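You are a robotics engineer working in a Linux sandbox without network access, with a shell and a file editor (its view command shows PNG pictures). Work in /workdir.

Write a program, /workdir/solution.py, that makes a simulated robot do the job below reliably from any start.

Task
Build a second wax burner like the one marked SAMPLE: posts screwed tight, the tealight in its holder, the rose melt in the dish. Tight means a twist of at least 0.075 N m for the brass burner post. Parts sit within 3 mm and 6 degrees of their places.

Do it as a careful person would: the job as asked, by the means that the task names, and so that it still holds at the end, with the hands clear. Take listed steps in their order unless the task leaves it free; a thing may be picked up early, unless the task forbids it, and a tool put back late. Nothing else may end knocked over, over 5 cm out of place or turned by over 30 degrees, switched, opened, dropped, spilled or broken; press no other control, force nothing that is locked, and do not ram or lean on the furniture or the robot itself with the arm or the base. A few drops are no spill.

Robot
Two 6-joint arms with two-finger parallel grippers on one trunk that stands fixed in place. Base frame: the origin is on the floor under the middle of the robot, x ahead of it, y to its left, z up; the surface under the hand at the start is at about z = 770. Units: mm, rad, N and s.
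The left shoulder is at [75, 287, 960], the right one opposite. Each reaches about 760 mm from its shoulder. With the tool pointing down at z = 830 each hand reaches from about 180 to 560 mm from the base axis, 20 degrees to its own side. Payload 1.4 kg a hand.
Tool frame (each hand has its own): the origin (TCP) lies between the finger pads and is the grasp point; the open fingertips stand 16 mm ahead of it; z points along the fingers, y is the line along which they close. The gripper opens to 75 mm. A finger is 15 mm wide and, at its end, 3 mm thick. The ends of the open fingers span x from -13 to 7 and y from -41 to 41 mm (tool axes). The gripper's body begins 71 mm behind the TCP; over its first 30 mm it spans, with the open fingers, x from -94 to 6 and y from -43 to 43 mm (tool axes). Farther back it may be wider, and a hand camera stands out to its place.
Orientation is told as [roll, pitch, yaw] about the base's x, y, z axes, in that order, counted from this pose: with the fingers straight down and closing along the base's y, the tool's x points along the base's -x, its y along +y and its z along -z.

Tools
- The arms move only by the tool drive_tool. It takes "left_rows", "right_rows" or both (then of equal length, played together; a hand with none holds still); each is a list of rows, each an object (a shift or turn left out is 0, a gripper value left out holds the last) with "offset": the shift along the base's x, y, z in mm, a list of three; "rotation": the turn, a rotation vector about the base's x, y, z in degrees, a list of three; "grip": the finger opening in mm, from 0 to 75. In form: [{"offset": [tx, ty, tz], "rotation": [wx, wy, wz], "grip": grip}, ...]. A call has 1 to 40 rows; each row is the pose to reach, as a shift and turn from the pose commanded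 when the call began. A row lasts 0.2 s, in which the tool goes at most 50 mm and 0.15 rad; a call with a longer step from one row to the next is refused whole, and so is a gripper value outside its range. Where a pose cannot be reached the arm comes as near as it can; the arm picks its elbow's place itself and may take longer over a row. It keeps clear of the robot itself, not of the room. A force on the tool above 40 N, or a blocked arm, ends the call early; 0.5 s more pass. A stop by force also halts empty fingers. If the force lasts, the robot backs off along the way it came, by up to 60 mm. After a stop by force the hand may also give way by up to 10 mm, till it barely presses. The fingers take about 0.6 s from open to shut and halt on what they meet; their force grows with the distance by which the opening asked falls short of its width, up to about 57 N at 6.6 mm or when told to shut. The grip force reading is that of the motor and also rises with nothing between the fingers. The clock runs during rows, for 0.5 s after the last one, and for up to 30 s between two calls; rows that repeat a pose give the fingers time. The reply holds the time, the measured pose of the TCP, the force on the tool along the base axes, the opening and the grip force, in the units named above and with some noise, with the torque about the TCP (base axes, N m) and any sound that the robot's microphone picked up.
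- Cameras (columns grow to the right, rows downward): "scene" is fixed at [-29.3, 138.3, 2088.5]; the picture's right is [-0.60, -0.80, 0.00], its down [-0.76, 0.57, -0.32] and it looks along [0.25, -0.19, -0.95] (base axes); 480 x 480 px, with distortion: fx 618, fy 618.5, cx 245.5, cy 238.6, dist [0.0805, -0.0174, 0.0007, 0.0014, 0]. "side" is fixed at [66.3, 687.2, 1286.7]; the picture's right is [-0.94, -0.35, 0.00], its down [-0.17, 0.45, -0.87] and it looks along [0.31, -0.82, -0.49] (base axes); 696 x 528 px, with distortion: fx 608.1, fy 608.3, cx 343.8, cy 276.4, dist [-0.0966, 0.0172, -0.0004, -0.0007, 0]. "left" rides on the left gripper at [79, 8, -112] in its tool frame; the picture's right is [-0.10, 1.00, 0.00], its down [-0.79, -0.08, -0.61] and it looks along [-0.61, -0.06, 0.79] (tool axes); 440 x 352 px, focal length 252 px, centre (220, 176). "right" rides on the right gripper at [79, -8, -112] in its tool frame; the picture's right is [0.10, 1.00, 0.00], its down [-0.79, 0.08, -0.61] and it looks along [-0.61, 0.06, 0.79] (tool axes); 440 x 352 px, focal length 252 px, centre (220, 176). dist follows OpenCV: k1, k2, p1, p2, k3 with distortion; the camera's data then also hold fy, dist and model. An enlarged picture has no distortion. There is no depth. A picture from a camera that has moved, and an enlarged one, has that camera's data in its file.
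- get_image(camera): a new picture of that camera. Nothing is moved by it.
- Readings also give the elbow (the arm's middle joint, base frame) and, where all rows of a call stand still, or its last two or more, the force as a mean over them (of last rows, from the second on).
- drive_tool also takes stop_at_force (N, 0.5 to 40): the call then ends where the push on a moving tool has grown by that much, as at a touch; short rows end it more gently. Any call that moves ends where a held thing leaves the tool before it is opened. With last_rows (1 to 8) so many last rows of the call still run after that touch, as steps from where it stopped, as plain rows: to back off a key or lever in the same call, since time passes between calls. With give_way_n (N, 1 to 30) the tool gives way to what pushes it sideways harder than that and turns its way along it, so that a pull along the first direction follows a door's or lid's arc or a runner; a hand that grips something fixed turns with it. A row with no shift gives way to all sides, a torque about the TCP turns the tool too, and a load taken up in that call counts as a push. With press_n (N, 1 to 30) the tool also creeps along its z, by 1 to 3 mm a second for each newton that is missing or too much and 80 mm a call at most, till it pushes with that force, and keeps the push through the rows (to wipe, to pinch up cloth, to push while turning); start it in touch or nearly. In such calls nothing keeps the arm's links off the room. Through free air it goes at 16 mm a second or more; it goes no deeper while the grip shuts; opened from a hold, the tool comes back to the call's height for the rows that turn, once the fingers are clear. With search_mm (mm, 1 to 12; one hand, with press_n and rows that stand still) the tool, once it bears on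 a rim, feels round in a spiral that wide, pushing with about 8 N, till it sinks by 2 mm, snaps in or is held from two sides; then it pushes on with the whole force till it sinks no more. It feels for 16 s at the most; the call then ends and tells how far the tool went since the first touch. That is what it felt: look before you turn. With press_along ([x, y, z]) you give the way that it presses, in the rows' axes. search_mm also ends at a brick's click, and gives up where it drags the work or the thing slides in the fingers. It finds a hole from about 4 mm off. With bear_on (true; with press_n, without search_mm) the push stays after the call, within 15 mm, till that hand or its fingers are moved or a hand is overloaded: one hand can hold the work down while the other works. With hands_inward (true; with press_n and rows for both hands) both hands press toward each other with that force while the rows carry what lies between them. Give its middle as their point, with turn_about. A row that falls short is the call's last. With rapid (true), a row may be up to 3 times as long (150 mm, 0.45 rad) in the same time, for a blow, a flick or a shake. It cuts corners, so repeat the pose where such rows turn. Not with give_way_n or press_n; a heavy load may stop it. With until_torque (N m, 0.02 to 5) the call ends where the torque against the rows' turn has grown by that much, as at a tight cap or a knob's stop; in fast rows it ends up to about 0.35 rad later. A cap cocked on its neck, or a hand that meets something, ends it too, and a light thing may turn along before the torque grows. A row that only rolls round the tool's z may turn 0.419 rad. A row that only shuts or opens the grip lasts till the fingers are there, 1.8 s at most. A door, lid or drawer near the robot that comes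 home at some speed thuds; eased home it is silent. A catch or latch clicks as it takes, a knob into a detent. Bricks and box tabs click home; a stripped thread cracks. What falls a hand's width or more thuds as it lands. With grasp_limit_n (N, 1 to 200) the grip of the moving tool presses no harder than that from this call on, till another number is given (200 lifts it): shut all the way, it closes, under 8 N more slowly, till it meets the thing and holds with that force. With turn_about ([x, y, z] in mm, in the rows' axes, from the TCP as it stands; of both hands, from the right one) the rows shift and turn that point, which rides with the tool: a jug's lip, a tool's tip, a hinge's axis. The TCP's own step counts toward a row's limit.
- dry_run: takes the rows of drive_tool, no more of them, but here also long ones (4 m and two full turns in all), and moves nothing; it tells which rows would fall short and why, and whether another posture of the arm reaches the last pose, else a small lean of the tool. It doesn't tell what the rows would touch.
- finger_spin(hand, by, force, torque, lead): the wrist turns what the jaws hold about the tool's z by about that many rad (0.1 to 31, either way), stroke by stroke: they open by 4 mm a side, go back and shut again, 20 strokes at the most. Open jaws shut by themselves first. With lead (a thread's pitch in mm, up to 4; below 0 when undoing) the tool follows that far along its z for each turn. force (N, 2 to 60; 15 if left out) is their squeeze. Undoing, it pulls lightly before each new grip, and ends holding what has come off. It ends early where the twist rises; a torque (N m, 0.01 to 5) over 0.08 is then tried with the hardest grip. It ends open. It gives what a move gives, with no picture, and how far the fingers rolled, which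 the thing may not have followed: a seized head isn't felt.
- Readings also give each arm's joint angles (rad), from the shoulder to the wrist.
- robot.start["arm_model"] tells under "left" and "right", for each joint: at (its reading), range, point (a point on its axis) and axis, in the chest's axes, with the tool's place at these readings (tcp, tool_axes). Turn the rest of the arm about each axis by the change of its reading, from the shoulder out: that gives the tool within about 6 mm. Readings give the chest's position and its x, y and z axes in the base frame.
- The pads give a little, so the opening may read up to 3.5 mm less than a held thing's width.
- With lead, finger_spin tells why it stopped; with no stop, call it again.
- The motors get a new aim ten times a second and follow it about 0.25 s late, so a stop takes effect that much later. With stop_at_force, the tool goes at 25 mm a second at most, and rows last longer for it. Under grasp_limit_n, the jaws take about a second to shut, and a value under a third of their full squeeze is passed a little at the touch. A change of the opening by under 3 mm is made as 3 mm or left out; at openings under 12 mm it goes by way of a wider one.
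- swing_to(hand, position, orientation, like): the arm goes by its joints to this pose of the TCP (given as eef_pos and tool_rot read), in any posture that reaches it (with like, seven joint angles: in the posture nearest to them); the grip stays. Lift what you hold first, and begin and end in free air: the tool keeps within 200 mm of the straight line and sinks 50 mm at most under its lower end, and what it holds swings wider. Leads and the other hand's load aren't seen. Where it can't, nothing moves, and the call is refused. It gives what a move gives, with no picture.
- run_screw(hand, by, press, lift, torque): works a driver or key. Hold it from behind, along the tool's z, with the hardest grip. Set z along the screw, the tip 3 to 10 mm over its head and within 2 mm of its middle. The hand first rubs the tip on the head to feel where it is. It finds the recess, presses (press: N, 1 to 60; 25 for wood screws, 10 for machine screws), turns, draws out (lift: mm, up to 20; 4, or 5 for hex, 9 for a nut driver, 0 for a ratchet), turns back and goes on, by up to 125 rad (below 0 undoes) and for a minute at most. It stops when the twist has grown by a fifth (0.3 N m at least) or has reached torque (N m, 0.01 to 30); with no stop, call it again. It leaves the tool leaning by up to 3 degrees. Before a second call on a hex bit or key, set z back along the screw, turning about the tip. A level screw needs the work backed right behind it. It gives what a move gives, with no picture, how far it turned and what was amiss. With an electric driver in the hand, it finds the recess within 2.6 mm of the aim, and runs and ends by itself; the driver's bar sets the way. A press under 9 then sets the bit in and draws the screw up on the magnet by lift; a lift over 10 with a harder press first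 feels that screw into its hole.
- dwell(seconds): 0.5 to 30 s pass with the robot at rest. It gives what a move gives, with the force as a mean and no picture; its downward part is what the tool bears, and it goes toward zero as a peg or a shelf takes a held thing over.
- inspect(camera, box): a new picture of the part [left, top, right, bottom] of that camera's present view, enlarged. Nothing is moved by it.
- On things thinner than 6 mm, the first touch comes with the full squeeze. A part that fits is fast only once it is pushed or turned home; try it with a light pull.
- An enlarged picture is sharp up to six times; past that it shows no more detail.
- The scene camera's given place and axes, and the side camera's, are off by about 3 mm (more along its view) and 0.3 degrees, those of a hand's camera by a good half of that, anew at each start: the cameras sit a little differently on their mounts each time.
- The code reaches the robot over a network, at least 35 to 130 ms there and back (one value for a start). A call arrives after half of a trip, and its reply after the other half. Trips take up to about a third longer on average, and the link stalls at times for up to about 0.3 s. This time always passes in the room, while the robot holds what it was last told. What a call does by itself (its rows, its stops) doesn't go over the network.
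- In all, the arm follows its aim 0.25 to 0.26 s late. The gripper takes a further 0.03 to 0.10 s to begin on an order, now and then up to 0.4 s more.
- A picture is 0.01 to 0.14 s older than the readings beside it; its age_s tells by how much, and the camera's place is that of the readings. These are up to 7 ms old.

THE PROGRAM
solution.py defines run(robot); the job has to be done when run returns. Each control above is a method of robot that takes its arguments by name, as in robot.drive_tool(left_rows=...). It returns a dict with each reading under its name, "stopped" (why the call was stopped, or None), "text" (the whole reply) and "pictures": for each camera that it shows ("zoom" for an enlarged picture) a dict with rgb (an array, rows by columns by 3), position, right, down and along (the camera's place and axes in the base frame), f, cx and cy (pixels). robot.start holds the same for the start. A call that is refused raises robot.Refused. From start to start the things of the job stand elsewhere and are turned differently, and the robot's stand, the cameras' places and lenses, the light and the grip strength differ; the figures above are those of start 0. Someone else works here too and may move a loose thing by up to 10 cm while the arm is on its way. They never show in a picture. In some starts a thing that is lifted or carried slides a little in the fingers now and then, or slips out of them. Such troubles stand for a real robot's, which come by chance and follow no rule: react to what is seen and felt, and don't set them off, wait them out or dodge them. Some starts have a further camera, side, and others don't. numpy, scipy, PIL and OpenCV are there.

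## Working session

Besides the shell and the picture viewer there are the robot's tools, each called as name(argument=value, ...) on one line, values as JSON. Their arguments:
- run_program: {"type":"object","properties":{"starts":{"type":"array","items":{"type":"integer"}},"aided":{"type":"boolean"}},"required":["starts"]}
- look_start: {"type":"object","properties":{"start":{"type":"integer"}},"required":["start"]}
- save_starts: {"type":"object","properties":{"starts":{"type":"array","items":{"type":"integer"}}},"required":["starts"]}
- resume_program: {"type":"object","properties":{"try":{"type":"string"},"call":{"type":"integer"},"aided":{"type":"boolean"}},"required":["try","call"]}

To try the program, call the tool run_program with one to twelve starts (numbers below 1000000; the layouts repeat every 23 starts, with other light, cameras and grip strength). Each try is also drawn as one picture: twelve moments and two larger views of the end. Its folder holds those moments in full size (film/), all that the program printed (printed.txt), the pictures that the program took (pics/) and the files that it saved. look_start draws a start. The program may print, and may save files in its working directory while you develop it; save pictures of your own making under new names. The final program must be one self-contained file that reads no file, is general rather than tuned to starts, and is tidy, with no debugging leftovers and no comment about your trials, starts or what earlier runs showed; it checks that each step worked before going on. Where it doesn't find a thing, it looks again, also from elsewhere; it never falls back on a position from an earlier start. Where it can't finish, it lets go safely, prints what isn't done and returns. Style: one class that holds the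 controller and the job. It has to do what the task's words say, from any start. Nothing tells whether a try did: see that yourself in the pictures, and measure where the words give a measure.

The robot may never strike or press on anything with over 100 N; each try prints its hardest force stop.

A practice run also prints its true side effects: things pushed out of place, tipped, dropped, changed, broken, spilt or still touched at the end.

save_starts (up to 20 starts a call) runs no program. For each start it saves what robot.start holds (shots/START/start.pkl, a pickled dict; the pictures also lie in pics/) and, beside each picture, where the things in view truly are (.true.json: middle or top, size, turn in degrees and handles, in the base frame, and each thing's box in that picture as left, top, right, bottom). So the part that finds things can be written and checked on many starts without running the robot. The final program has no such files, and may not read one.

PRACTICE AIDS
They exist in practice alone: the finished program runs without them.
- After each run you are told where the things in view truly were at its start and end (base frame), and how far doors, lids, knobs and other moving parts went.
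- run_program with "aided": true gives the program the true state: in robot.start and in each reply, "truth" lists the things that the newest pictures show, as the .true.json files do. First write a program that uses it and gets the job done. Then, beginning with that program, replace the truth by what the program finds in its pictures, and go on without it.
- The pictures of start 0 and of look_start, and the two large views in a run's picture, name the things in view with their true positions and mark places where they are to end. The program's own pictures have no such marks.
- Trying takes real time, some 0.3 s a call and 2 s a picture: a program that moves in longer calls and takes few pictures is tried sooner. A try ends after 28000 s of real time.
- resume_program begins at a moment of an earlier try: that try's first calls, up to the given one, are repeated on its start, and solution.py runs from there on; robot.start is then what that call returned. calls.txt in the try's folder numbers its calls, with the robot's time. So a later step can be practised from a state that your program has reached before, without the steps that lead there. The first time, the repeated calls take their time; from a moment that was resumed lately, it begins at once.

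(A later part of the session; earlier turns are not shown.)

```bash
cd /workdir; cat src/d_finding.py
```

```text
    # ------------------------------------------------------------ finding things

    def riders(self, part):
        return [other for other in self.parts.values() if other.carrier is part]

    def family(self, part):
        return [part] + [member for rider in self.riders(part) for member in self.family(rider)]

    def note(self, part, frame):
        """Notes where a part is, and with it all that it carries."""
        part.pose = frame
        for rider in self.riders(part):
            self.note(rider, None if frame is None else frame @ rider.local)

    def looks_of(self, part):
        return joined(SHAPES[part.kind], [(self.looks_of(rider), rider.local) for rider in self.riders(part)])

    def covers(self, view, part):
        """The other things that may hide a part in this view."""
        family = self.family(part)
        result = [(SHAPES[other.kind], other.pose) for other in self.parts.values()
                  if other.pose is not None and not any(other is member for member in family)]
        load = view.arm.load
        return result + ([(SHAPES[load.kind], view.tool @ view.arm.hold)] if load and load is not part else [])

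    def marks_of(self, part):
        if part.kind == 'ring':
            return [SHAPES['hole']] * 3
        if part.kind != 'base':
            return None
        posts = [rider for rider in self.riders(part) if rider.kind == 'post']
        tall = joined(shape(0, 0), [(SHAPES['post'], upright(0, 0, SEATS['post'][1]))])
        return [tall if any(gap(post.local, upright(*stud)) < 5 for post in posts) else SHAPES['stud'] for stud in STUDS]

    def turns_of(self, part):
        """The turns at which to look for a part that may lie any way round."""
        if part.kind == 'block':
            return range(0, 180, 10)
        return range(0, 360, 15) if any(rider.kind == 'post' for rider in self.riders(part)) else [0]

    def recognise(self, view, part, guesses, reach, spread=None):
        """A part's fit in a view, within reach of the guessed poses; None if it does not show there."""
        turning = {'base': 2, 'ring': 2, 'block': 6}.get(part.kind, 0.01)
        seen = examine(view, self.looks_of(part), guesses, grid(reach, reach, 3 + reach / 80),
                       spread or (4, 4, 1.5, 0.3, 0.3, turning), self.covers(view, part), self.marks_of(part))
        return seen if seen and seen.score > 0.42 else None

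    def close_up(self, arm, part, frame, margin):
        model = self.looks_of(part)
        return self.snap(arm, carry(frame, (0, 0, model.height / 2)), np.hypot(model.radius, model.height / 2) + margin)

    def locate(self, arm, part, guesses=None, spread=None):
        """Measures a part's place anew from where the hand is, looking wider if it has been moved; gives the view or None."""
        guess = self.levelled(part.pose, part.pose[2, 3])
        view = self.close_up(arm, part, guess, 35 if guesses else 12)
        seen = self.recognise(view, part, guesses or [guess], 9, spread)
        if not seen and part.carrier is None:
            turned = [guess @ upright(0, 0, 0, wrap(turn)) for turn in self.turns_of(part)]
            wide = self.recognise(self.snap(arm), part, turned, 120)
            view = wide and self.close_up(arm, part, wide.pose, 12)
            seen = wide and self.recognise(view, part, [wide.pose], 9)
        if not seen:
            return None
        self.note(part, seen.pose)
        return view

    def keep_sight(self, arm, part, *hints):
        """Like locate, but a part that does not show counts as lost."""
        view = self.locate(arm, part, *hints)
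        if view is None:
            self.lost.append(part)
            raise Trouble(f'the {part.name} is not where it was')
        return view

    def visit(self, part, arm=None):
        """Goes to measure a part from near by; gives the view or None."""
        arm, stance = self.viewpoint(part, arm)
        self.travel(arm, stance, None if arm.load else 75)
        return self.locate(arm, part)

    def lookouts(self, cells):
        """Stances from which to survey the counter, each with its arm and the cells that it shows."""
        result = []
        for arm in [arm for arm in self.arms if not arm.load]:
            stances = box((250, 310, 370, 430), arm.side * np.arange(-80, 430, 100), (960, 1020, 1080))
            stances = np.array([[*place, heading, tilt, 0] for place in stances for heading in (-45, 0, 45) for tilt in (0, 15, 30, 42)])
            view = make_view(self.robot.start['pictures'][arm.name], arm.eye, np.eye(4), 75)
            for stance in stances[self.clearance(arm, stances, 75) > 25]:
                local = carry(inverse(frames(stance)), cells[:, None] + circle(50, 0, 5))
                shown = (sample(view.free, project(view, local)) > 0.5).all(1)
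                result.append((arm, stance, shown * np.clip(2.5 - np.linalg.norm(local[:, 0], axis=1) / 220, 0, 1)))
        return result

    def search(self, parts, around=None, spread=None):
        """Looks over the counter from ever new places until these parts are found."""
        for arm in self.arms:
            self.withdraw(arm)
        for part in parts:
            self.note(part, None)
        middle, half = self.counter.mean(0), np.ptp(self.counter, axis=0) / 2
        cells = grid(*half - 25, 30) + [*middle, TABLE + 15]
        worth = 0.15 + np.exp(-np.sum((cells[:, :2] - (around if around is not None else (450, 0))) ** 2, 1) / 200 ** 2)
        lookouts = self.lookouts(cells)
        last = self.arms[0]
        for _ in range(18):
            missing = [part for part in parts if part.pose is None]
            if not missing or not lookouts:
                break
            last, stance, shown = lookouts.pop(np.argmax([worth @ shown * (1 if arm is last else 0.75) for arm, _, shown in lookouts]))
            self.travel(last, stance, 75)
            worth *= 1 - 0.9 * shown
            view = self.snap(last)
            for part in missing:
                self.spot(view, part, spread)
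            for part in missing:
                if part.pose is not None and not spread and not self.visit(part, last):
                    self.note(part, None)
        missing = [part.name for part in parts if part.pose is None]
        if missing:
            raise Trouble('not found: ' + ', '.join(missing))

    def spot(self, view, part, spread):
        """Takes a closer look at the places in a survey picture where a part may be."""
        middle, half = self.counter.mean(0), np.ptp(self.counter, axis=0) / 2
        turns = self.turns_of(part)
        shifts = grid(*half, 4 if len(turns) == 1 else 8) + [*middle, 0]
        shifts = shifts[sample(view.free, project(view, shifts + [0, 0, TABLE + 15])) > 0.5]
        known = [self.bulk(other) for other in self.parts.values() if other.pose is not None]
        shifts = shifts[distances(np.c_[shifts + [0, 0, TABLE], np.zeros(len(shifts))][:, None], known) > 8]
        if not len(shifts):
            return
        for guess in likely_poses(view, self.looks_of(part), [upright(0, 0, yaw=turn) for turn in turns], shifts, count=2):
            seen = self.recognise(self.close_up(view.arm, part, guess, 25), part, [guess], 20, spread)
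            if seen and seen.shown > 0.55:
                self.note(part, self.levelled(seen.pose, TABLE))
                return

    @staticmethod
    def levelled(frame, z):
        return upright(*frame[:2, 3], z, yaw_of(frame))

    # ------------------------------------------------------------ getting to know the arms and the place

    def find_camera_mount(self, arm):
        """Corrects a hand camera's place by where it sees its own fingers."""
        for tilt in (None, 25, 10):
            if tilt:
                self.travel(arm, np.array([330, 200 * arm.side, 960, 0, tilt, 0]))
            view = self.snap(arm)
            view.free[2:-2, 2:-2] = 1
            seen = fit(view, SHAPES['fingers'], view.tool, (3, 3, 3, 0.1, 0.1, 0.1), reach=3.5)
            if seen.match > 0.75:
                arm.eye = inverse(seen.pose) @ view.camera
                return
        raise Trouble(f'the {arm.name} camera does not show its fingers')

    def calibrate(self, count, spread):
        """Works out both arms' errors from views of the base; tells whether the views agree."""
        sightings = []
        for arm in self.arms:
            for stance in self.varied_views(arm, self.base.pose[:3, 3] + [0, 0, 15], count):
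                self.travel(arm, stance, 75)
                view = self.close_up(arm, self.base, self.base.pose, 10 + 2 * spread[0])
                sightings.append(Record(view=view, spot=len(self.spots),
                                        seen=self.recognise(view, self.base, [self.base.pose], 4 * spread[0], spread)))
        before = [arm.errors for arm in self.arms], list(self.spots)
        self.spots.append(self.base.pose)
        self.adjust(self.sightings + sightings)
        for sighting in sightings:
            view = sighting.view
            view.camera = self.true_pose(view.arm, view.read) @ view.arm.eye
            view.inward = inverse(view.camera)
            seen = fit(view, self.looks_of(self.base), self.spots[-1], (3, 3, 3, 1, 1, 2), self.covers(view, self.base), 2)
            sighting.seen = seen if seen.match > 0.55 and seen.shown > 0.6 else None
        if all(sum(bool(one.seen) for one in sightings if one.view.arm is arm) >= 0.7 * count for arm in self.arms):
            self.sightings += sightings
            self.adjust(self.sightings)
            self.note(self.base, self.spots[-1])
            return True
        for arm, errors in zip(self.arms, before[0]):
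            arm.errors = errors
        self.spots = before[1]
        return False

    def adjust(self, sightings):
        """Fits the arms' errors and the base's places to the sightings.

        An arm pointing down reads its fingertips' place well in the middle of its range, and their height all round.
        """
        usual = np.r_[np.radians([0.4, 0.5, 0.7, 2.5, 2.5, 2.5]), 12, 10, 6, np.radians([0.4, 1.0])]
        noise = np.diag(np.r_[0.6, 0.6, 0.4, np.radians([0.1, 0.1, 1.0])] ** 2)
        terms = [(int(one.view.arm is self.arms[1]), one.spot, self.read_angles(one.view.arm, one.view.read),
                  one.view.arm.eye @ one.view.inward @ one.seen.pose, np.linalg.cholesky(np.linalg.inv(one.seen.doubt + noise)).T)
                 for one in sightings if one.seen]
        anchors = [(which, frames([x, y * arm.side, 880, 0, 0, 0]), np.array([level, level, 1.0]))
                   for which, arm in enumerate(self.arms) for x, y, level in ((430, 280, 1.2), (330, 100, 4), (280, 400, 4))]
        anchors = [(which, self.read_angles(self.arms[which], tool), tool[:3, 3], doubt) for which, tool, doubt in anchors]

        def unpack(values):
            return values[:22].reshape(2, 11) * usual, [upright(x, y, TABLE, yaw) for x, y, yaw in values[22:].reshape(-1, 3)]

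        def misfit(values):
            errors, spots = unpack(values)
            result = [values[:22]]
            for which, angles, place, doubt in anchors:
                result.append((true_tool(self.arms[which].side, angles, errors[which])[:3, 3] - place) / doubt)
            for which, spot, angles, seen, weights in terms:
                miss = inverse(spots[spot]) @ true_tool(self.arms[which].side, angles, errors[which]) @ seen
                result.append(weights @ np.r_[miss[:3, 3], -miss[1, 2], miss[0, 2], np.radians(wrap(yaw_of(miss), 120))])
            return np.concatenate(result)

        start = np.concatenate([arm.errors / usual for arm in self.arms] + [[*spot[:2, 3], yaw_of(spot)] for spot in self.spots])
        errors, self.spots = unpack(least_squares(misfit, start, loss='soft_l1', f_scale=1.5, ftol=1e-4).x)
        for arm, values in zip(self.arms, errors):
            arm.errors = values

    def get_bearings(self):
        """Calibrates the arms and finds all things."""
        for arm in self.arms:
            self.find_camera_mount(arm)
        rough = (12, 12, 12, 4, 4, 2)
        for _ in range(3):
            self.search([self.base], spread=rough)
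            if self.calibrate(9, rough):
                break
        else:
            raise Trouble('the views of the base do not agree')
        for number, hole in enumerate(BLOCK_HOLES, 1):
            post = self.parts[f'post {number}']
            post.carrier, post.local = self.parts['block'], hole
        self.search([self.parts['sample']], (650, -230))
        self.lay_out()
        self.search([self.parts[name] for name in ('block', 'dish', 'holder', 'tealight', 'rose', 'ring')])

    def lay_out(self):
        """Notes the furniture, which stands in a fixed way round the sample."""
        x, y = self.parts['sample'].pose[:2, 3]
        self.counter = np.array([[x - 377, y - 290], [x + 83, y + 640]])
        self.furniture = {
            'counter': prism(upright(x, y), TABLE - 0.5, half=(2000, 2000), bottom=-1000),
            'back wall': prism(upright(x + 575, y), 2000, half=(500, 2000)),
            'shelf': prism(upright(x + 398, y), 2000, half=(500, 2000), bottom=TABLE + 311),
            'side panel': prism(upright(x + 360, y + 660), 2000, half=(500, 30)),
            'jug': prism(upright(x - 218, y - 353), TABLE + 125, 75),
            'things beyond the jug': prism(upright(x, y - 680), TABLE + 300, half=(400, 250))}
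```

```bash
cd /workdir; cat src/e_planning.py
```

```text
    # ------------------------------------------------------------ planning

    @staticmethod
    def hold_of(kind, tilt, height, side=0):
        """A part's pose in the tool's frame when the hand takes it upright at heading 0."""
        tool = frames([0, 0, 0, 0, tilt, 0])
        pinch = (0, 0, 2) if kind == 'post' else (min(4, 0.15 * tilt), 0, 15)
        tool[:3, 3] = [0, 43.7 * side, height] - tool[:3, :3] @ pinch
        return inverse(tool)

    def holds(self, kind):
        """The ways to hold a part, and a small cost for each."""
        handling = HANDLING[kind]
        choices = list(product(handling.tilts, handling.heights, (1, -1) if kind == 'ring' else (0,)))
        return (np.array([self.hold_of(kind, *choice) for choice in choices]),
                np.array([0.6 * handling.tilts.index(tilt) + handling.heights.index(height) for tilt, height, _ in choices]))

    @staticmethod
    def stances_at(frame, turns, holds):
        """The hand's stances at a part's pose, for each hold and each turn about the part's axis."""
        tools = frame @ np.array([upright(0, 0, 0, turn) for turn in turns]) @ np.linalg.inv(holds)[:, None]
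        return np.array([[stance_of(tool) for tool in row] for row in tools])

    def least_room(self, arm, stances, shifts, opening, skip):
        """For each stance the least clearance over some shifts of it, counted up to ROOMY."""
        room = np.full(stances.shape[:-1], ROOMY)
        for shift in shifts:
            able = room >= CRAMPED
            if able.any():
                moved = stances + np.concatenate([np.broadcast_to(shift, (*room.shape, 3)), np.zeros((*room.shape, 3))], -1)
                room[able] = np.minimum(room[able], self.clearance(arm, moved[able], opening, skip))
        return room

    @staticmethod
    def merit(arm, stances, room):
        """How good stances are: roomy, and facing away from the shoulder."""
        ahead = np.degrees(np.arctan2(stances[..., 1] - 300 * arm.side, stances[..., 0] - 60))
        return np.where(room >= CRAMPED, room - np.abs(wrap(stances[..., 3] - ahead)) / 40, -np.inf)

    def approaches(self, arm, stances, opening, part):
        """For each grasping stance, the merit of the best way to it, and that way as the shift to its start."""
        skip = {'counter', part.name, part.carrier and part.carrier.name}
        there = self.least_room(arm, stances, [(0, 0, 0), (0, 0, LIFT.get(part.kind, 12))], opening, skip)
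        able = there >= CRAMPED
        merits, ways = np.full(there.shape, -np.inf), np.zeros((*there.shape, 3))
        for cost, (back, rise) in enumerate(((0, 48), (0, 80), (35, 38), (60, 60), (60, 14), (105, 14))):
            way = [0, 0, rise] - back * unit(stances[able][:, 3])
            room = np.minimum(self.least_room(arm, stances[able], [way / 3, way * 2 / 3], opening, skip),
                              self.least_room(arm, stances[able], [way], opening, {'counter'}))
            merit = self.merit(arm, stances[able], np.minimum(room, there[able])) - 0.7 * cost
            ways[able] = np.where((merit > merits[able])[:, None], way, ways[able])
            merits[able] = np.maximum(merit, merits[able])
        return merits, ways

    def descents(self, arm, stances, part, seat):
        """For each stance at which a part is let go, the merit of the straight way down to it."""
        handling = HANDLING[part.kind]
        skip, carrier = {'counter', part.name}, seat.carrier
        while carrier:
            skip.add(carrier.name)
            carrier = carrier.carrier
        rises = np.linspace(handling.drop, self.stages(part.kind, seat)[0], 5)
        room = self.least_room(arm, stances, [(0, 0, rise) for rise in rises], handling.width + RELEASE, skip)
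        return self.merit(arm, stances, room)

    @staticmethod
    def stages(kind, seat):
        return HANDLING[kind].stages if seat.carrier else (30, 8)

    @staticmethod
    def place_of(seat):
        """A seat is a pose on a carrier, or on the counter if it has none."""
        return seat.carrier.pose @ seat.local if seat.carrier else seat.local

    def plan_transfer(self, part, seat, start=None):
        """The best arm, hold, turn and approach with which to take a part and put it in its seat; None if there is none."""
        holds, costs = self.holds(part.kind)
        start = part.pose if start is None else start
        own, part.pose, best = part.pose, start, None
        picks = self.stances_at(self.levelled(start, start[2, 3]), TURNS, holds)
        puts = self.stances_at(self.place_of(seat), TURNS, holds)
        for arm in self.arms:
            put = self.descents(arm, puts, part, seat)
            if part.kind == 'ring' and seat.carrier:
                put = np.tile(put.reshape(len(holds), 3, -1).max(1), 3)
            else:
                put = put.max(1, keepdims=True)
            if np.isfinite(put.max()):
                pick, ways = self.approaches(arm, picks, HANDLING[part.kind].opening, part)
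                merits = pick + put - costs[:, None]
                hold, turn = np.unravel_index(np.argmax(merits), merits.shape)
                if merits[hold, turn] > (best.merit if best else -np.inf):
                    best = Record(arm=arm, hold=holds[hold], turn=TURNS[turn], way=ways[hold, turn], merit=merits[hold, turn])
        part.pose = own
        return best

    def free_seats(self, part, near):
        """Seats on the bare counter, away from all things and from the base's way; the nearest to some poses first."""
        radius = SHAPES[part.kind].radius
        low, high = self.counter[0] + radius + 25, self.counter[1] - [190, 120]
        spots = grid(*(high - low) / 2 - 10, 20) + [*(low + high) / 2, TABLE + 5]
        way = [prism(pose(place), TABLE + 100, 90) for place in np.linspace(self.base.pose[:3, 3], self.work[:3, 3], 9)]
        spots = spots[distances(np.c_[spots, np.full(len(spots), radius)][:, None], self.obstacles({'counter', part.name}) + way) > 45]
        chosen = []
        for spot in sorted(spots, key=lambda spot: sum(np.sum((spot - frame[:3, 3]) ** 2) for frame in near)):
            if all(np.linalg.norm(spot - other) > 45 for other in chosen):
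                chosen.append(spot)
        return [Record(carrier=None, local=upright(*spot[:2])) for spot in chosen[:14]]

    def blockers(self, spot):
        """The things that are too near to a spot for working on the base there, or that lie on its way to it."""
        way = np.linspace(self.base.pose[:3, 3], spot, 12) + [0, 0, 5]
        balls = np.c_[way, np.r_[50, np.full(10, 70), 100]][None]
        return [part for part in self.parts.values() if part is not self.base and part.carrier is None
                and part.pose is not None and distances(balls, [self.bulk(part)])[0] < 0]

    def choose_work_spot(self):
        """A place for the base where a hand can go straight down between the posts, whichever way they stand."""
        spots = grid(80, 240, 20) + [self.counter[0, 0] + 160, 20, TABLE]
        spots = np.vstack([spots, [*self.base.pose[:2, 3], TABLE]])
        skip = set(self.parts) - {'sample'} | {'counter'}

        def room(arm, tilt, rises):
            stances = np.array([[[*spot, heading, tilt, 0] for heading in range(-180, 180, 20)] for spot in spots])
            return self.least_room(arm, stances, [(0, 0, rise) for rise in rises], 45, skip).clip(0)

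        straight = np.max([room(arm, 3, (45, 100, 160)) for arm in self.arms], 0).reshape(-1, 3, 6).max(1).min(1)
        slanted = np.min([room(arm, 25, (40, 110, 190)).max(1) for arm in self.arms], 0)
        apart = np.linalg.norm(spots[:, None] - spots, axis=2)
        nearby = np.exp(-(apart / 30) ** 2)
        costs = (10 * (ROOMY - straight) + nearby @ (ROOMY - straight) * 20 / nearby.sum(1) + 3 * (ROOMY - slanted)
                 + 0.15 * apart[-1] + 15 * (apart[-1] > 0))
        for number, spot in enumerate(spots):
            costs[number] += sum(400 if part.kind in FOOTPRINTS else 25 for part in self.blockers(spot))
            costs[number] += sum(max(0, 150 - gap(pose(spot), post.pose)) for post in self.riders(self.parts['block']))
        return upright(*spots[np.argmin(costs), :2])

    def plan_drag(self, shift):
        """The best grasp of a stud by which to pull the base along a shift."""
        holds, costs = self.holds('stud')
        best = Record(merit=-np.inf)
        for arm, (x, y) in product(self.arms, STUDS):
            local = upright(x, y, SEATS['post'][1])
            stances = self.stances_at(self.base.pose @ local, TURNS, holds)
            merits, ways = self.approaches(arm, stances, HANDLING['stud'].opening, self.base)
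            room = self.least_room(arm, stances, [shift / 3, shift * 2 / 3, shift, shift + [0, 0, 30]], 20, {'counter', 'base'})
            leading = self.base.pose[:2, :2] @ (x, y) @ shift[:2] / np.linalg.norm(shift) / 46
            merits += self.merit(arm, stances, room) - costs[:, None] + 20 * leading
            hold, turn = np.unravel_index(np.argmax(merits), merits.shape)
            if merits[hold, turn] > best.merit:
                best = Record(arm=arm, hold=holds[hold] @ inverse(local @ upright(0, 0, 0, TURNS[turn])), turn=0,
                              way=ways[hold, turn], merit=merits[hold, turn])
        if not np.isfinite(best.merit):
            raise Trouble('no hand can draw the base forward')
        return best

    def plan_strokes(self, post):
        """The arm, hold and approach that allow the longest clockwise stroke round a post."""
        holds = np.array([self.hold_of('post', tilt, 74) for tilt in (12, 22, 2, 32, 42)])
        stances = self.stances_at(self.levelled(post.pose, post.pose[2, 3]), TURNS, holds)
        best = Record(merit=-np.inf)
        for arm in self.arms:
            starts, ways = self.approaches(arm, stances, HANDLING['post'].opening, post)
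            room = self.least_room(arm, stances, [(0, 0, 0), (0, 0, 30)], HANDLING['post'].opening, {post.name, 'base'})
            for steps in range(4, 15):
                swept = np.array([np.roll(self.merit(arm, stances, room), step, 1) for step in range(steps + 1)])
                merits = starts / 2 + swept.min(0) + 0.9 * steps - np.arange(len(holds))[:, None]
                hold, turn = np.unravel_index(np.argmax(merits), merits.shape)
                if merits[hold, turn] > best.merit:
                    best = Record(arm=arm, hold=holds[hold], turn=TURNS[turn], way=ways[hold, turn], stroke=10 * steps,
                                  merit=merits[hold, turn])
        if not np.isfinite(best.merit):
            raise Trouble(f'no hand can turn {post.name}')
        return best
```

```bash
cd /workdir; cat src/f_job.py; cat dev/job.py dev/hook.py dev/mk dev/mkx dev/ins_body.py dev/brief dev/lg
```

```text
    # ------------------------------------------------------------ handling

    def stance_on(self, frame, turn, hold):
        return self.stances_at(frame, [turn], hold[None])[0, 0]

    def sight(self, arm, part):
        """Measures a part that is about to be taken, after the thing that it stands in."""
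        guide = part.carrier or part
        view = self.keep_sight(arm, guide)
        if guide.kind == 'block':
            seen = fit(view, SHAPES[part.kind], part.pose, (1.5, 1.5, 0.5, 0.5, 0.5, 0.01), self.covers(view, part), 3)
            if seen.match > 0.5:
                part.pose, part.local = seen.pose, inverse(guide.pose) @ seen.pose
        return view

    def reach(self, part, planner, opening):
        """Brings open fingers round a part by a plan, which is made anew if the part has been moved; gives the plan."""
        def grasp():
            return self.stance_on(self.levelled(part.pose, part.pose[2, 3]), plan.turn, plan.hold)

        for _ in range(4):
            plan = planner()
            if plan is None:
                raise Trouble(f'no hand can bring the {part.name} to its place')
            planned = grasp()
            self.travel(plan.arm, shifted(planned, plan.way), opening)
            for share in (0.4, 0):
                self.sight(plan.arm, part)
                if np.linalg.norm(grasp() - planned) > 8:
                    self.go(plan.arm, [shifted(planned, plan.way)], step=12)
                    break
                self.settle(plan.arm, shifted(grasp(), share * plan.way), 0.7 + share)
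            else:
                return plan
        raise Trouble(f'the {part.name} does not stay in its place')

    def clasp(self, arm, kind):
        handling = HANDLING[kind]
        self.set_grip(arm, 0, handling.force)
        if not -4.5 < arm.opening - handling.width < 3.5:
            self.set_grip(arm, handling.opening)
            raise Trouble(f'the fingers did not close on the {kind}')

    def pick(self, part, seat):
        plan = self.reach(part, lambda: self.plan_transfer(part, seat), HANDLING[part.kind].opening)
        arm = plan.arm
        self.clasp(arm, part.kind)
        arm.load, arm.hold = part, plan.hold @ upright(0, 0, 0, -plan.turn if part.kind == 'ring' else 0)
        part.pose = part.carrier = None
        self.settle(arm, shifted(self.stance(arm), (0, 0, LIFT.get(part.kind, 12))), 1.5, step=5)
        self.measure_hold(arm)

    def measure_hold(self, arm):
        """Looks how a part lies in the fingers."""
        part = arm.load
        view = self.close_up(arm, part, self.tool(arm) @ arm.hold, 8)
        spread = {'ring': (2, 2, 2, 2, 2, 2), 'rose': (2, 0.7, 0.7, 0.3, 1.5, 0.01)}.get(part.kind, (2, 0.7, 2, 0.5, 2.5, 0.01))
        seen = fit(view, SHAPES[part.kind], view.tool @ arm.hold, spread, self.covers(view, part), 3)
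        if seen.match < 0.4:
            raise Trouble(f'the {part.name} does not show in the fingers')
        arm.hold = inverse(view.tool) @ seen.pose

    def put(self, arm, seat):
        """Lowers the part in a hand into a seat, lets go, and lifts the hand clear."""
        part, handling = arm.load, HANDLING[arm.load.kind]
        turns = TURNS[::12] if part.kind == 'ring' and seat.carrier else TURNS
        merits = self.descents(arm, self.stances_at(self.place_of(seat), turns, arm.hold[None]), part, seat)[0]
        if not np.isfinite(merits.max()):
            raise Trouble(f'the {part.name} cannot be put down as it is held')
        turn, stages = turns[np.argmax(merits)], self.stages(part.kind, seat)

        def above(height):
            return shifted(self.stance_on(self.place_of(seat), turn, arm.hold), (0, 0, height))

        self.travel(arm, above(stages[0]))
        for height in stages:
            planned = above(height)
            self.settle(arm, planned, 1.0)
            if seat.carrier:
                self.keep_sight(arm, self.guide_of(seat))
            self.measure_hold(arm)
            if np.linalg.norm((above(height) - planned)[:3]) > 12:
                raise Trouble(f'the place for the {part.name} has shifted')
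            self.settle(arm, above(height), 0.4 if height == stages[-1] else 1.0)
        drop = handling.drop
        self.settle(arm, above((stages[-1] + drop) / 2), 0.4, 3, 3)
        if self.settle(arm, above(drop + 2), 0.6, 3, 2)[2] > 2:
            self.go(arm, [above(stages[0])], step=8)
            raise Trouble(f'the {part.name} does not go into its place')
        self.go(arm, [above(drop)], step=1, in_touch=True)
        self.set_grip(arm, handling.width + RELEASE)
        arm.load = None
        part.carrier, part.local = seat.carrier, seat.local
        self.note(part, self.place_of(seat))
        self.settle(arm, above(drop + 4), 1.0, 2, 3)
        self.go(arm, [above(stages[0])], step=8)

    @staticmethod
    def guide_of(seat):
        """The large part by which a seat is measured."""
        return seat.carrier if seat.carrier.kind in ('base', 'ring') else seat.carrier.carrier

    def bring(self, part, seat):
        """Takes a part to a seat, by way of a spot on the counter if no single hold will do; gives the arm that put it."""
        arm = next((arm for arm in self.arms if arm.load is part), None)
        if arm is None:
            if self.plan_transfer(part, seat) is None:
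                self.set_aside(part, [part.pose, self.place_of(seat)], seat)
            self.pick(part, seat)
            arm = next(arm for arm in self.arms if arm.load is part)
        self.put(arm, seat)
        return arm

    def set_aside(self, part, near, onward=None):
        for seat in self.free_seats(part, near):
            if (onward is None or self.plan_transfer(part, onward, seat.local)) and self.plan_transfer(part, seat):
                self.bring(part, seat)
                return
        raise Trouble(f'there is no free spot for the {part.name}')

    def measure_seat(self, arm, part):
        """Looks how a part sits on its carrier; gives its pose in the frame of its seat, or None if it is not there."""
        view = self.keep_sight(arm, self.guide_of(part))
        spread = {'ring': (2, 2, 2, 2, 2, 2), 'post': (0.3, 0.3, 3, 1, 1, 0.01), 'rose': (2, 2, 0.7, 1, 1, 0.01)}
        seen = fit(view, SHAPES[part.kind], part.pose, spread.get(part.kind, (2, 2, 1.5, 2, 2, 0.01)), self.covers(view, part), 4)
        return inverse(part.pose) @ seen.pose if seen.match > 0.45 else None

    # ------------------------------------------------------------ the steps of the job

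    def draw_base_forward(self):
        """Pulls the base by a stud to a spot clear of the shelf, after taking things out of its way."""
        for _ in range(8):
            self.work = self.choose_work_spot()
            blockers = [part for part in self.blockers(self.work[:3, 3]) if part.kind not in FOOTPRINTS]
            if blockers:
                self.set_aside(blockers[0], [blockers[0].pose])
            elif gap(self.work, self.base.pose) > 12:
                self.drag()
            else:
                return

    def drag(self):
        origin = self.base.pose
        plan = self.reach(self.base, lambda: self.plan_drag((self.work - self.base.pose)[:3, 3] * [1, 1, 0]), HANDLING['stud'].opening)
        arm, shift = plan.arm, (self.work - self.base.pose)[:3, 3] * [1, 1, 0]
        if gap(origin, self.base.pose) < 8:
            self.clasp(arm, 'stud')
            start, origin = self.stance(arm), self.base.pose
            try:
                for share in np.linspace(0, 1, int(np.linalg.norm(shift) / 40) + 2)[1:]:
                    self.go(arm, [shifted(start, share * shift)], step=5)
                self.settle(arm, shifted(start, shift), 4, 2, 5)
            finally:
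                self.note(self.base, pose((self.stance(arm) - start)[:3] * [1, 1, 0]) @ origin)
                self.set_grip(arm, HANDLING['stud'].opening)
        self.go(arm, [shifted(self.stance(arm), (0, 0, 30))], step=8)
        self.keep_sight(arm, self.base)

    def install(self, part):
        """Puts a part in its place and checks that it sits there."""
        carrier, height = SEATS[part.kind]
        arm = self.bring(part, Record(carrier=self.parts[carrier], local=upright(0, 0, height)))
        off = self.measure_seat(arm, part)
        if off is None:
            self.lost.append(part)
            raise Trouble(f'the {part.name} does not show in its place')
        part.local = part.local @ off
        self.note(part, part.carrier.pose @ part.local)
        if np.hypot(*off[:2, 3]) > 2.4 or abs(off[2, 3]) > 2 or lean_of(off) > 3.5:
            raise Trouble(f'the {part.name} does not sit right')
        part.local = self.levelled(part.local, height)

    def mount_post(self, stud):
        """Stands a post on a stud, unless one is there, and screws it tight."""
        seat = Record(carrier=self.base, local=upright(*stud, SEATS['post'][1] + THREAD))
        posts = [part for part in self.parts.values() if part.kind == 'post' and not part.done]
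        post = next((post for post in posts if post.carrier is self.base), None)
        if post is None:
            held = [arm.load for arm in self.arms if arm.load]
            plans = [(self.plan_transfer(post, seat), post) for post in posts if not held]
            post = held[0] if held else max(plans, key=lambda pair: pair[0].merit if pair[0] else -np.inf)[1]
            self.bring(post, seat)
        self.screw(post, stud)
        post.done = True

    def measure_thread(self, arm, post, stud):
        """How far a post still stands above the base."""
        off = self.measure_seat(arm, post)
        if off is None:
            self.lost.append(post)
            raise Trouble(f'{post.name} does not stand on its stud')
        left = post.local[2, 3] + off[2, 3] - SEATS['post'][1]
        post.local = upright(*stud, SEATS['post'][1] + np.clip(left, 0, THREAD + 2))
        self.note(self.base, self.base.pose)
        return left

    def screw(self, post, stud):
        """Turns a post down until the base turns along with it, which takes well over the twist asked for."""
        opening = HANDLING['post'].opening
        plan = self.reach(post, lambda: self.plan_strokes(post), opening)
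        arm, heading = plan.arm, yaw_of(post.pose) + plan.turn

        def arc(start, end):
            turns = np.linspace(-start, -end, int(abs(end - start) / 10) + 2)
            return self.stances_at(upright(*post.pose[:3, 3], heading), turns, plan.hold[None])[0]

        def stroke(watched):
            """One clockwise stroke; tells whether the base went along."""
            marks, before = np.linspace(0, plan.stroke, int(plan.stroke / 36) + 2 if watched else 2), yaw_of(self.base.pose)
            for start, end in zip(marks, marks[1:]):
                self.go(arm, arc(start, end)[1:], turn=8, in_touch=True)
                if watched:
                    guesses = [post.pose @ upright(0, 0, 0, -turn) @ inverse(post.local) for turn in range(0, 41, 8)]
                    self.keep_sight(arm, self.base, guesses, (4, 4, 3, 1.5, 1.5, 2))
                    if wrap(before - yaw_of(self.base.pose)) > 14:
                        return True
            return False

        for _ in range(int(360 * (THREAD / PITCH + 3) / plan.stroke)):
            left = self.measure_thread(arm, post, stud)
            self.settle(arm, arc(0, 0)[0], 0.9)
            self.clasp(arm, 'post')
            try:
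                tight = stroke(left < 1.3)
            finally:
                self.set_grip(arm, opening)
            if tight:
                self.go(arm, [shifted(self.stance(arm), (0, 0, 30))], step=8)
                if self.measure_thread(arm, post, stud) > 1.3:
                    raise Trouble(f'{post.name} is tight before it is down')
                post.local = upright(*stud, SEATS['post'][1])
                return
            self.go(arm, arc(plan.stroke, 0), turn=8)
        raise Trouble(f'{post.name} does not get tight')

    def persist(self, step, *arguments):
        """Does a step; after trouble it takes stock and tries again."""
        for remaining in range(4, -1, -1):
            try:
                self.take_stock()
                return step(*arguments)
            except (Trouble, self.robot.Refused):
                if not remaining:
                    raise

    def take_stock(self):
        """Notes what has left the fingers, and looks for all that is lost."""
        for arm in self.arms:
            arm.opening = self.readings[arm.name + '_opening']
            if arm.load and arm.opening < HANDLING[arm.load.kind].width - 6:
                self.lost.append(arm.load)
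                arm.load = None
        while self.lost:
            part = self.lost[0]
            around = None if part.pose is None else part.pose[:2, 3]
            part.carrier = None
            self.search([part], around)
            self.lost.pop(0)

    def build(self):
        self.get_bearings()
        self.persist(self.draw_base_forward)
        self.calibrate(8, (4, 4, 4, 1, 1, 2))
        self.persist(self.install, self.parts['holder'])
        for stud in STUDS:
            self.persist(self.mount_post, stud)
        for name in ('tealight', 'ring', 'dish', 'rose'):
            self.persist(self.install, self.parts[name])
        for arm in self.arms:
            self.park(arm)


def run(robot):
    BurnerBuilder(robot).build()
NAMES={'base':'slate burner base','ring':'wooden burner ring','dish':'melting dish','holder':'tealight holder','tealight':'tealight','rose':'wax rose melt','post':'brass burner post','block':'post block','sample':'sample wax burner'}
def brief(a):
    if isinstance(a,Record): return getattr(a,'name',None) or ('seat:'+(a.carrier.name if a.carrier else str(a.local[:2,3])) if hasattr(a,'local') else '')
    return a if isinstance(a,str) else ''
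def instrument(j,spy):
    def true_of(kind,P):
        T=[t for t in spy.truth or [] if t['name']==NAMES[kind]]
        if not T: return None
        t=min(T,key=lambda t:np.linalg.norm(P[:2,3]-t['centre'][:2])); m=carry(P,(0,0,SHAPES[kind].height/2))
        return (m-t['centre']).round(1)
    def wrap_(name,after=None,quiet=False):
        f=getattr(j,name)
        def g(*a,**k):
            if not quiet: say(spy.calls,'%.0fs'%j.readings['clock'],name,*[brief(x) for x in a])
            try: r=f(*a,**k)
            except (Trouble,j.robot.Refused) as e:
                if not getattr(e,'said',0): say(spy.calls,'!!!',name,repr(e)[:260]); e.said=1
                raise
            if after: after(r,*a)
            return r
        setattr(j,name,g)
    def tag(t,guess=None):
        spy.shots[-1]['tag']=t; spy.shots[-1]['guess']=guess
    def rec(r,view,part,guesses,*a):
        tag(part.kind,guesses[0]); spy.shots[-1]['seen']=r
        say('  .',spy.calls,view.arm.name[0],part.name,'Mz',j.readings[view.arm.name+'_wrist_torque'][2],r and '%.2f %.2f %.2f'%(r.score,r.match,r.shown),r and true_of(part.kind,r.pose),r and '%.1f'%yaw_of(r.pose))
    def held(r,arm):
        tag('held '+arm.load.kind,arm.hold); H=arm.hold; P=j.tool(arm)@H
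        say('  h',spy.calls,arm.load.name,H[:3,3].round(1),'ax',H[:3,2].round(3),'m%.2f'%FIT[0].match,'lean %.1f'%lean_of(P),true_of(arm.load.kind,P),'open',j.readings[arm.name+'_opening'])
    def seat(r,arm,part): spy.shots[-1]['seat']=(part.name,FIT[0].pose); (part.kind!='post' or r is None) and say('  s',spy.calls,part.name,None if r is None else (r[:3,3].round(1),'%.1f'%lean_of(r)),'m%.2f'%FIT[0].match)
    def reached(r,part,*a): say('  plan',r.arm.name,j.stance(r.arm).round(0),r.way.round(0),'%.0f'%r.merit,getattr(r,'stroke',''))
    def settled(r,arm,goal,*a): say('  ~',spy.calls,'z%.0f'%goal[2],r.round(1),j.readings[arm.name+'_force'])
    def errs(r,*a): say('  cal',r,*[(x.errors/np.r_[[np.radians(1)]*6,1,1,1,[np.radians(1)]*2]).round(1) for x in j.arms])
    for n in ('get_bearings','draw_base_forward','install','mount_post','screw','pick','put','set_aside','search'): wrap_(n)
    for n in ('persist','go','travel','take_stock'): wrap_(n,None,True)
    wrap_('calibrate',errs); wrap_('recognise',rec,True); wrap_('measure_hold',held,True); wrap_('measure_seat',seat,True); wrap_('reach',reached,True); wrap_('settle',settled,True)
    wrap_('measure_thread',lambda r,*a:say('  left %.1f'%r),True)
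    wrap_('clasp',lambda r,arm,kind:say('  clasp',spy.calls,kind,arm.opening),True)
FIT=[None]; fit_=fit
def fit(*a,**k): FIT[0]=fit_(*a,**k); return FIT[0]
def run(robot):
    spy=Spy(robot); j=spy.job=BurnerBuilder(spy); instrument(j,spy)
    try: j.build(); say('END',j.readings['clock'])
    except Exception: say(traceback.format_exc())
    spy.save()
def resumed(robot,run_,call):
    spy=Spy(robot); L=pickle.load(open(f'/workdir/runs/{run_}/shots.pkl','rb')); e=[e for e in L if e['call']<=call][-1]
    if 'left' not in robot.start['pictures']: robot.start['pictures']={n:robot.get_image(camera=n)['pictures'][n] for n in SIDES}
    j=spy.job=BurnerBuilder(spy); j.parts={n:Record(**vars(p)) for n,p in e['parts'].items()}
    for p in j.parts.values(): p.carrier=p.carrier and j.parts[p.carrier]
    j.base=j.parts['base']; j.work=j.base.pose
    for a in j.arms:
        old=[x['arm'] for x in L if x['call']<=call and x['arm'].name==a.name][-1]
        for k in('errors','hold','woods','mount','eye'): setattr(a,k,getattr(old,k))
        a.load=old.load and j.parts[old.load]; a.opening=j.readings[a.name+'_opening']
    j.lay_out(); instrument(j,spy); return j,spy

import builtins, pickle, os, sys, traceback
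sys.path.append('/workdir/dev')
np.set_printoptions(precision=2, suppress=True, linewidth=170)
def say(*a):
    with open('log.txt', 'a') as f: builtins.print(*a, file=f)
START = int(os.getcwd().split('start')[-1]) if 'start' in os.getcwd() else int(os.environ.get('START', 0))
class Spy:
    """keeps every picture with the truth beside it"""
    def __init__(s, robot): s.robot = robot; s.start = robot.start; s.shots = []; s.moves = []; s.tag = ''; s.job = None; s.calls = 0; s.truth = robot.start.get('truth')
    def __getattr__(s, name):
        f = getattr(s.robot, name)
        if name == 'Refused': return f
        def call(**k):
            r = f(**k); s.calls += 1
            if name == 'drive_tool': s.moves.append((s.calls, k, {a: b for a, b in r.items() if a != 'pictures'}))
            if name in ('get_image', 'inspect'):
                arm = [a for a in s.job.arms if a.name == k['camera']]; s.truth = r.get('truth')
                s.shots.append(dict(call=s.calls, cam=k['camera'], tag=s.tag, pic=list(r['pictures'].values())[0], truth=r.get('truth'),
                    arm=arm and Record(**{**vars(arm[0]), 'load': arm[0].load and arm[0].load.name, 'woods': list(arm[0].woods)}), parts={n: Record(**{**vars(p), 'carrier': p.carrier and p.carrier.name}) for n, p in s.job.parts.items()}))
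            return r
        return call
    def save(s): pickle.dump(s.moves, open('moves.pkl', 'wb')); pickle.dump(s.shots, open('shots.pkl', 'wb'))
#!/bin/bash
# mk [hook]: builds solution.py from src, with an optional development hook appended
cd /workdir; cat src/[a-z]_*.py > dev/main.py
if [ -n "$1" ]; then cat dev/main.py dev/hook.py $([ "$1" != hook ] && echo dev/$1.py) > solution.py; else cp dev/main.py solution.py; fi
python3 -m py_compile solution.py && wc -l solution.py
#!/bin/bash
cd /workdir/dev; cat job.py $1_body.py > x.py; ./mk x
def scrub(self, arm, goal, R, press):
    foot = arm.hold[:3, 3]; out=[]; ahead, across = unit(goal[3]), unit(goal[3] + 90)
    self.settle(arm, shifted(goal, [0, 0, 8]), 0.9)
    aim = shifted(goal, [0, 0, 5-press])
    for n in range(8):
        radii = R*np.sin(np.linspace(0, np.pi, 26)[1:]) 
        self.go(arm, [aim,aim]+[shifted(aim, r * unit(60 * i)) for i, r in enumerate(radii)], step=20, in_touch=True)
        off = carry(self.tool(arm), foot) - carry(frames(goal), foot); out.append(np.round([off@ahead,off@across,off[2]],1).tolist())
        if off[2] < 1.2: break
        aim = shifted(aim, -off*[1,1,0]); aim[2]=goal[2]+off[2]-press
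    return out
def run(robot):
    j,spy=resumed(robot,'022_start3',235); arm=j.arms[0]; stud=upright(398.7,52.6,770)
    def look():
        v=j.snap(arm,stud[:3,3]+[0,0,26],14); T=spy.truth; b=[t for t in T if t['name']==NAMES['base']][0]; p=min([t for t in T if t['name']==NAMES['post']],key=lambda t:t['centre'][1])
        return v,(p['centre'],b['centre'],b['yaw'])
    try:
        rng=np.random.default_rng(1); H=j.tool(arm)@arm.hold; yaw=yaw_of(H)
        G=lambda: j.stance_on(upright(*stud[:2,3],794),yaw,arm.hold)
        for n in range(16):
            j.settle(arm,shifted(G(),(0,0,19)),1.5); j.measure_hold(arm); v,t=look(); m=SHAPES['stud']; S=grid(6,6,.4)
            stud=pose(S[np.argmax(edge_scores(v,m,stud,S,.25))])@stud; f=fit(v,m,stud,(1,1,.01,.01,.01,.01),[],1); stud=f.pose
            off=rng.uniform(-1.2,1.2,3); R,press=((5,2.5),(8,2.5),(5,4),(8,4))[n%4]; g=shifted(G(),off)
            out=scrub(j,arm,g,R,press)
            say('X',R,press,'%.2f'%f.match,np.round([off@unit(g[3]),off@unit(g[3]+90),off[2]],1),look()[1],out)
            j.go(arm,[shifted(g,3*unit(60*i)+[0,0,i*.6-2]) for i in range(30)],step=20,in_touch=True)
    except Exception: say(traceback.format_exc())
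    spy.save()
#!/bin/bash
# brief log of runs
for r in "$@"; do echo "== $r"; /workdir/dev/lg /workdir/runs/$r | sed 's/array//g' | grep -v -E '^ *([.~] |clasp|h |cal )|get_bearings|calibrate|^ File|^ *[~^]+ *$|^ try:|^ (self|return|raise)' | awk '/^ left/{printf "%s ",$2; l=1; next} {if(l)print ""; l=0; print}' | cut -c1-170; done
#!/bin/bash
# show the log of a run, compactly
sed -E "s/\{'name': '([a-z]+ )*([a-z]+)', 'centre': /<\2 /g; s/'size': \[[^]]*\], //g; s/'foot_top_z'/ft/g; s/, 'box': \[[^]]*\]//g; s/\.0([],])/\1/g; s/'//g; s/  +/ /g" $1/log.txt
```

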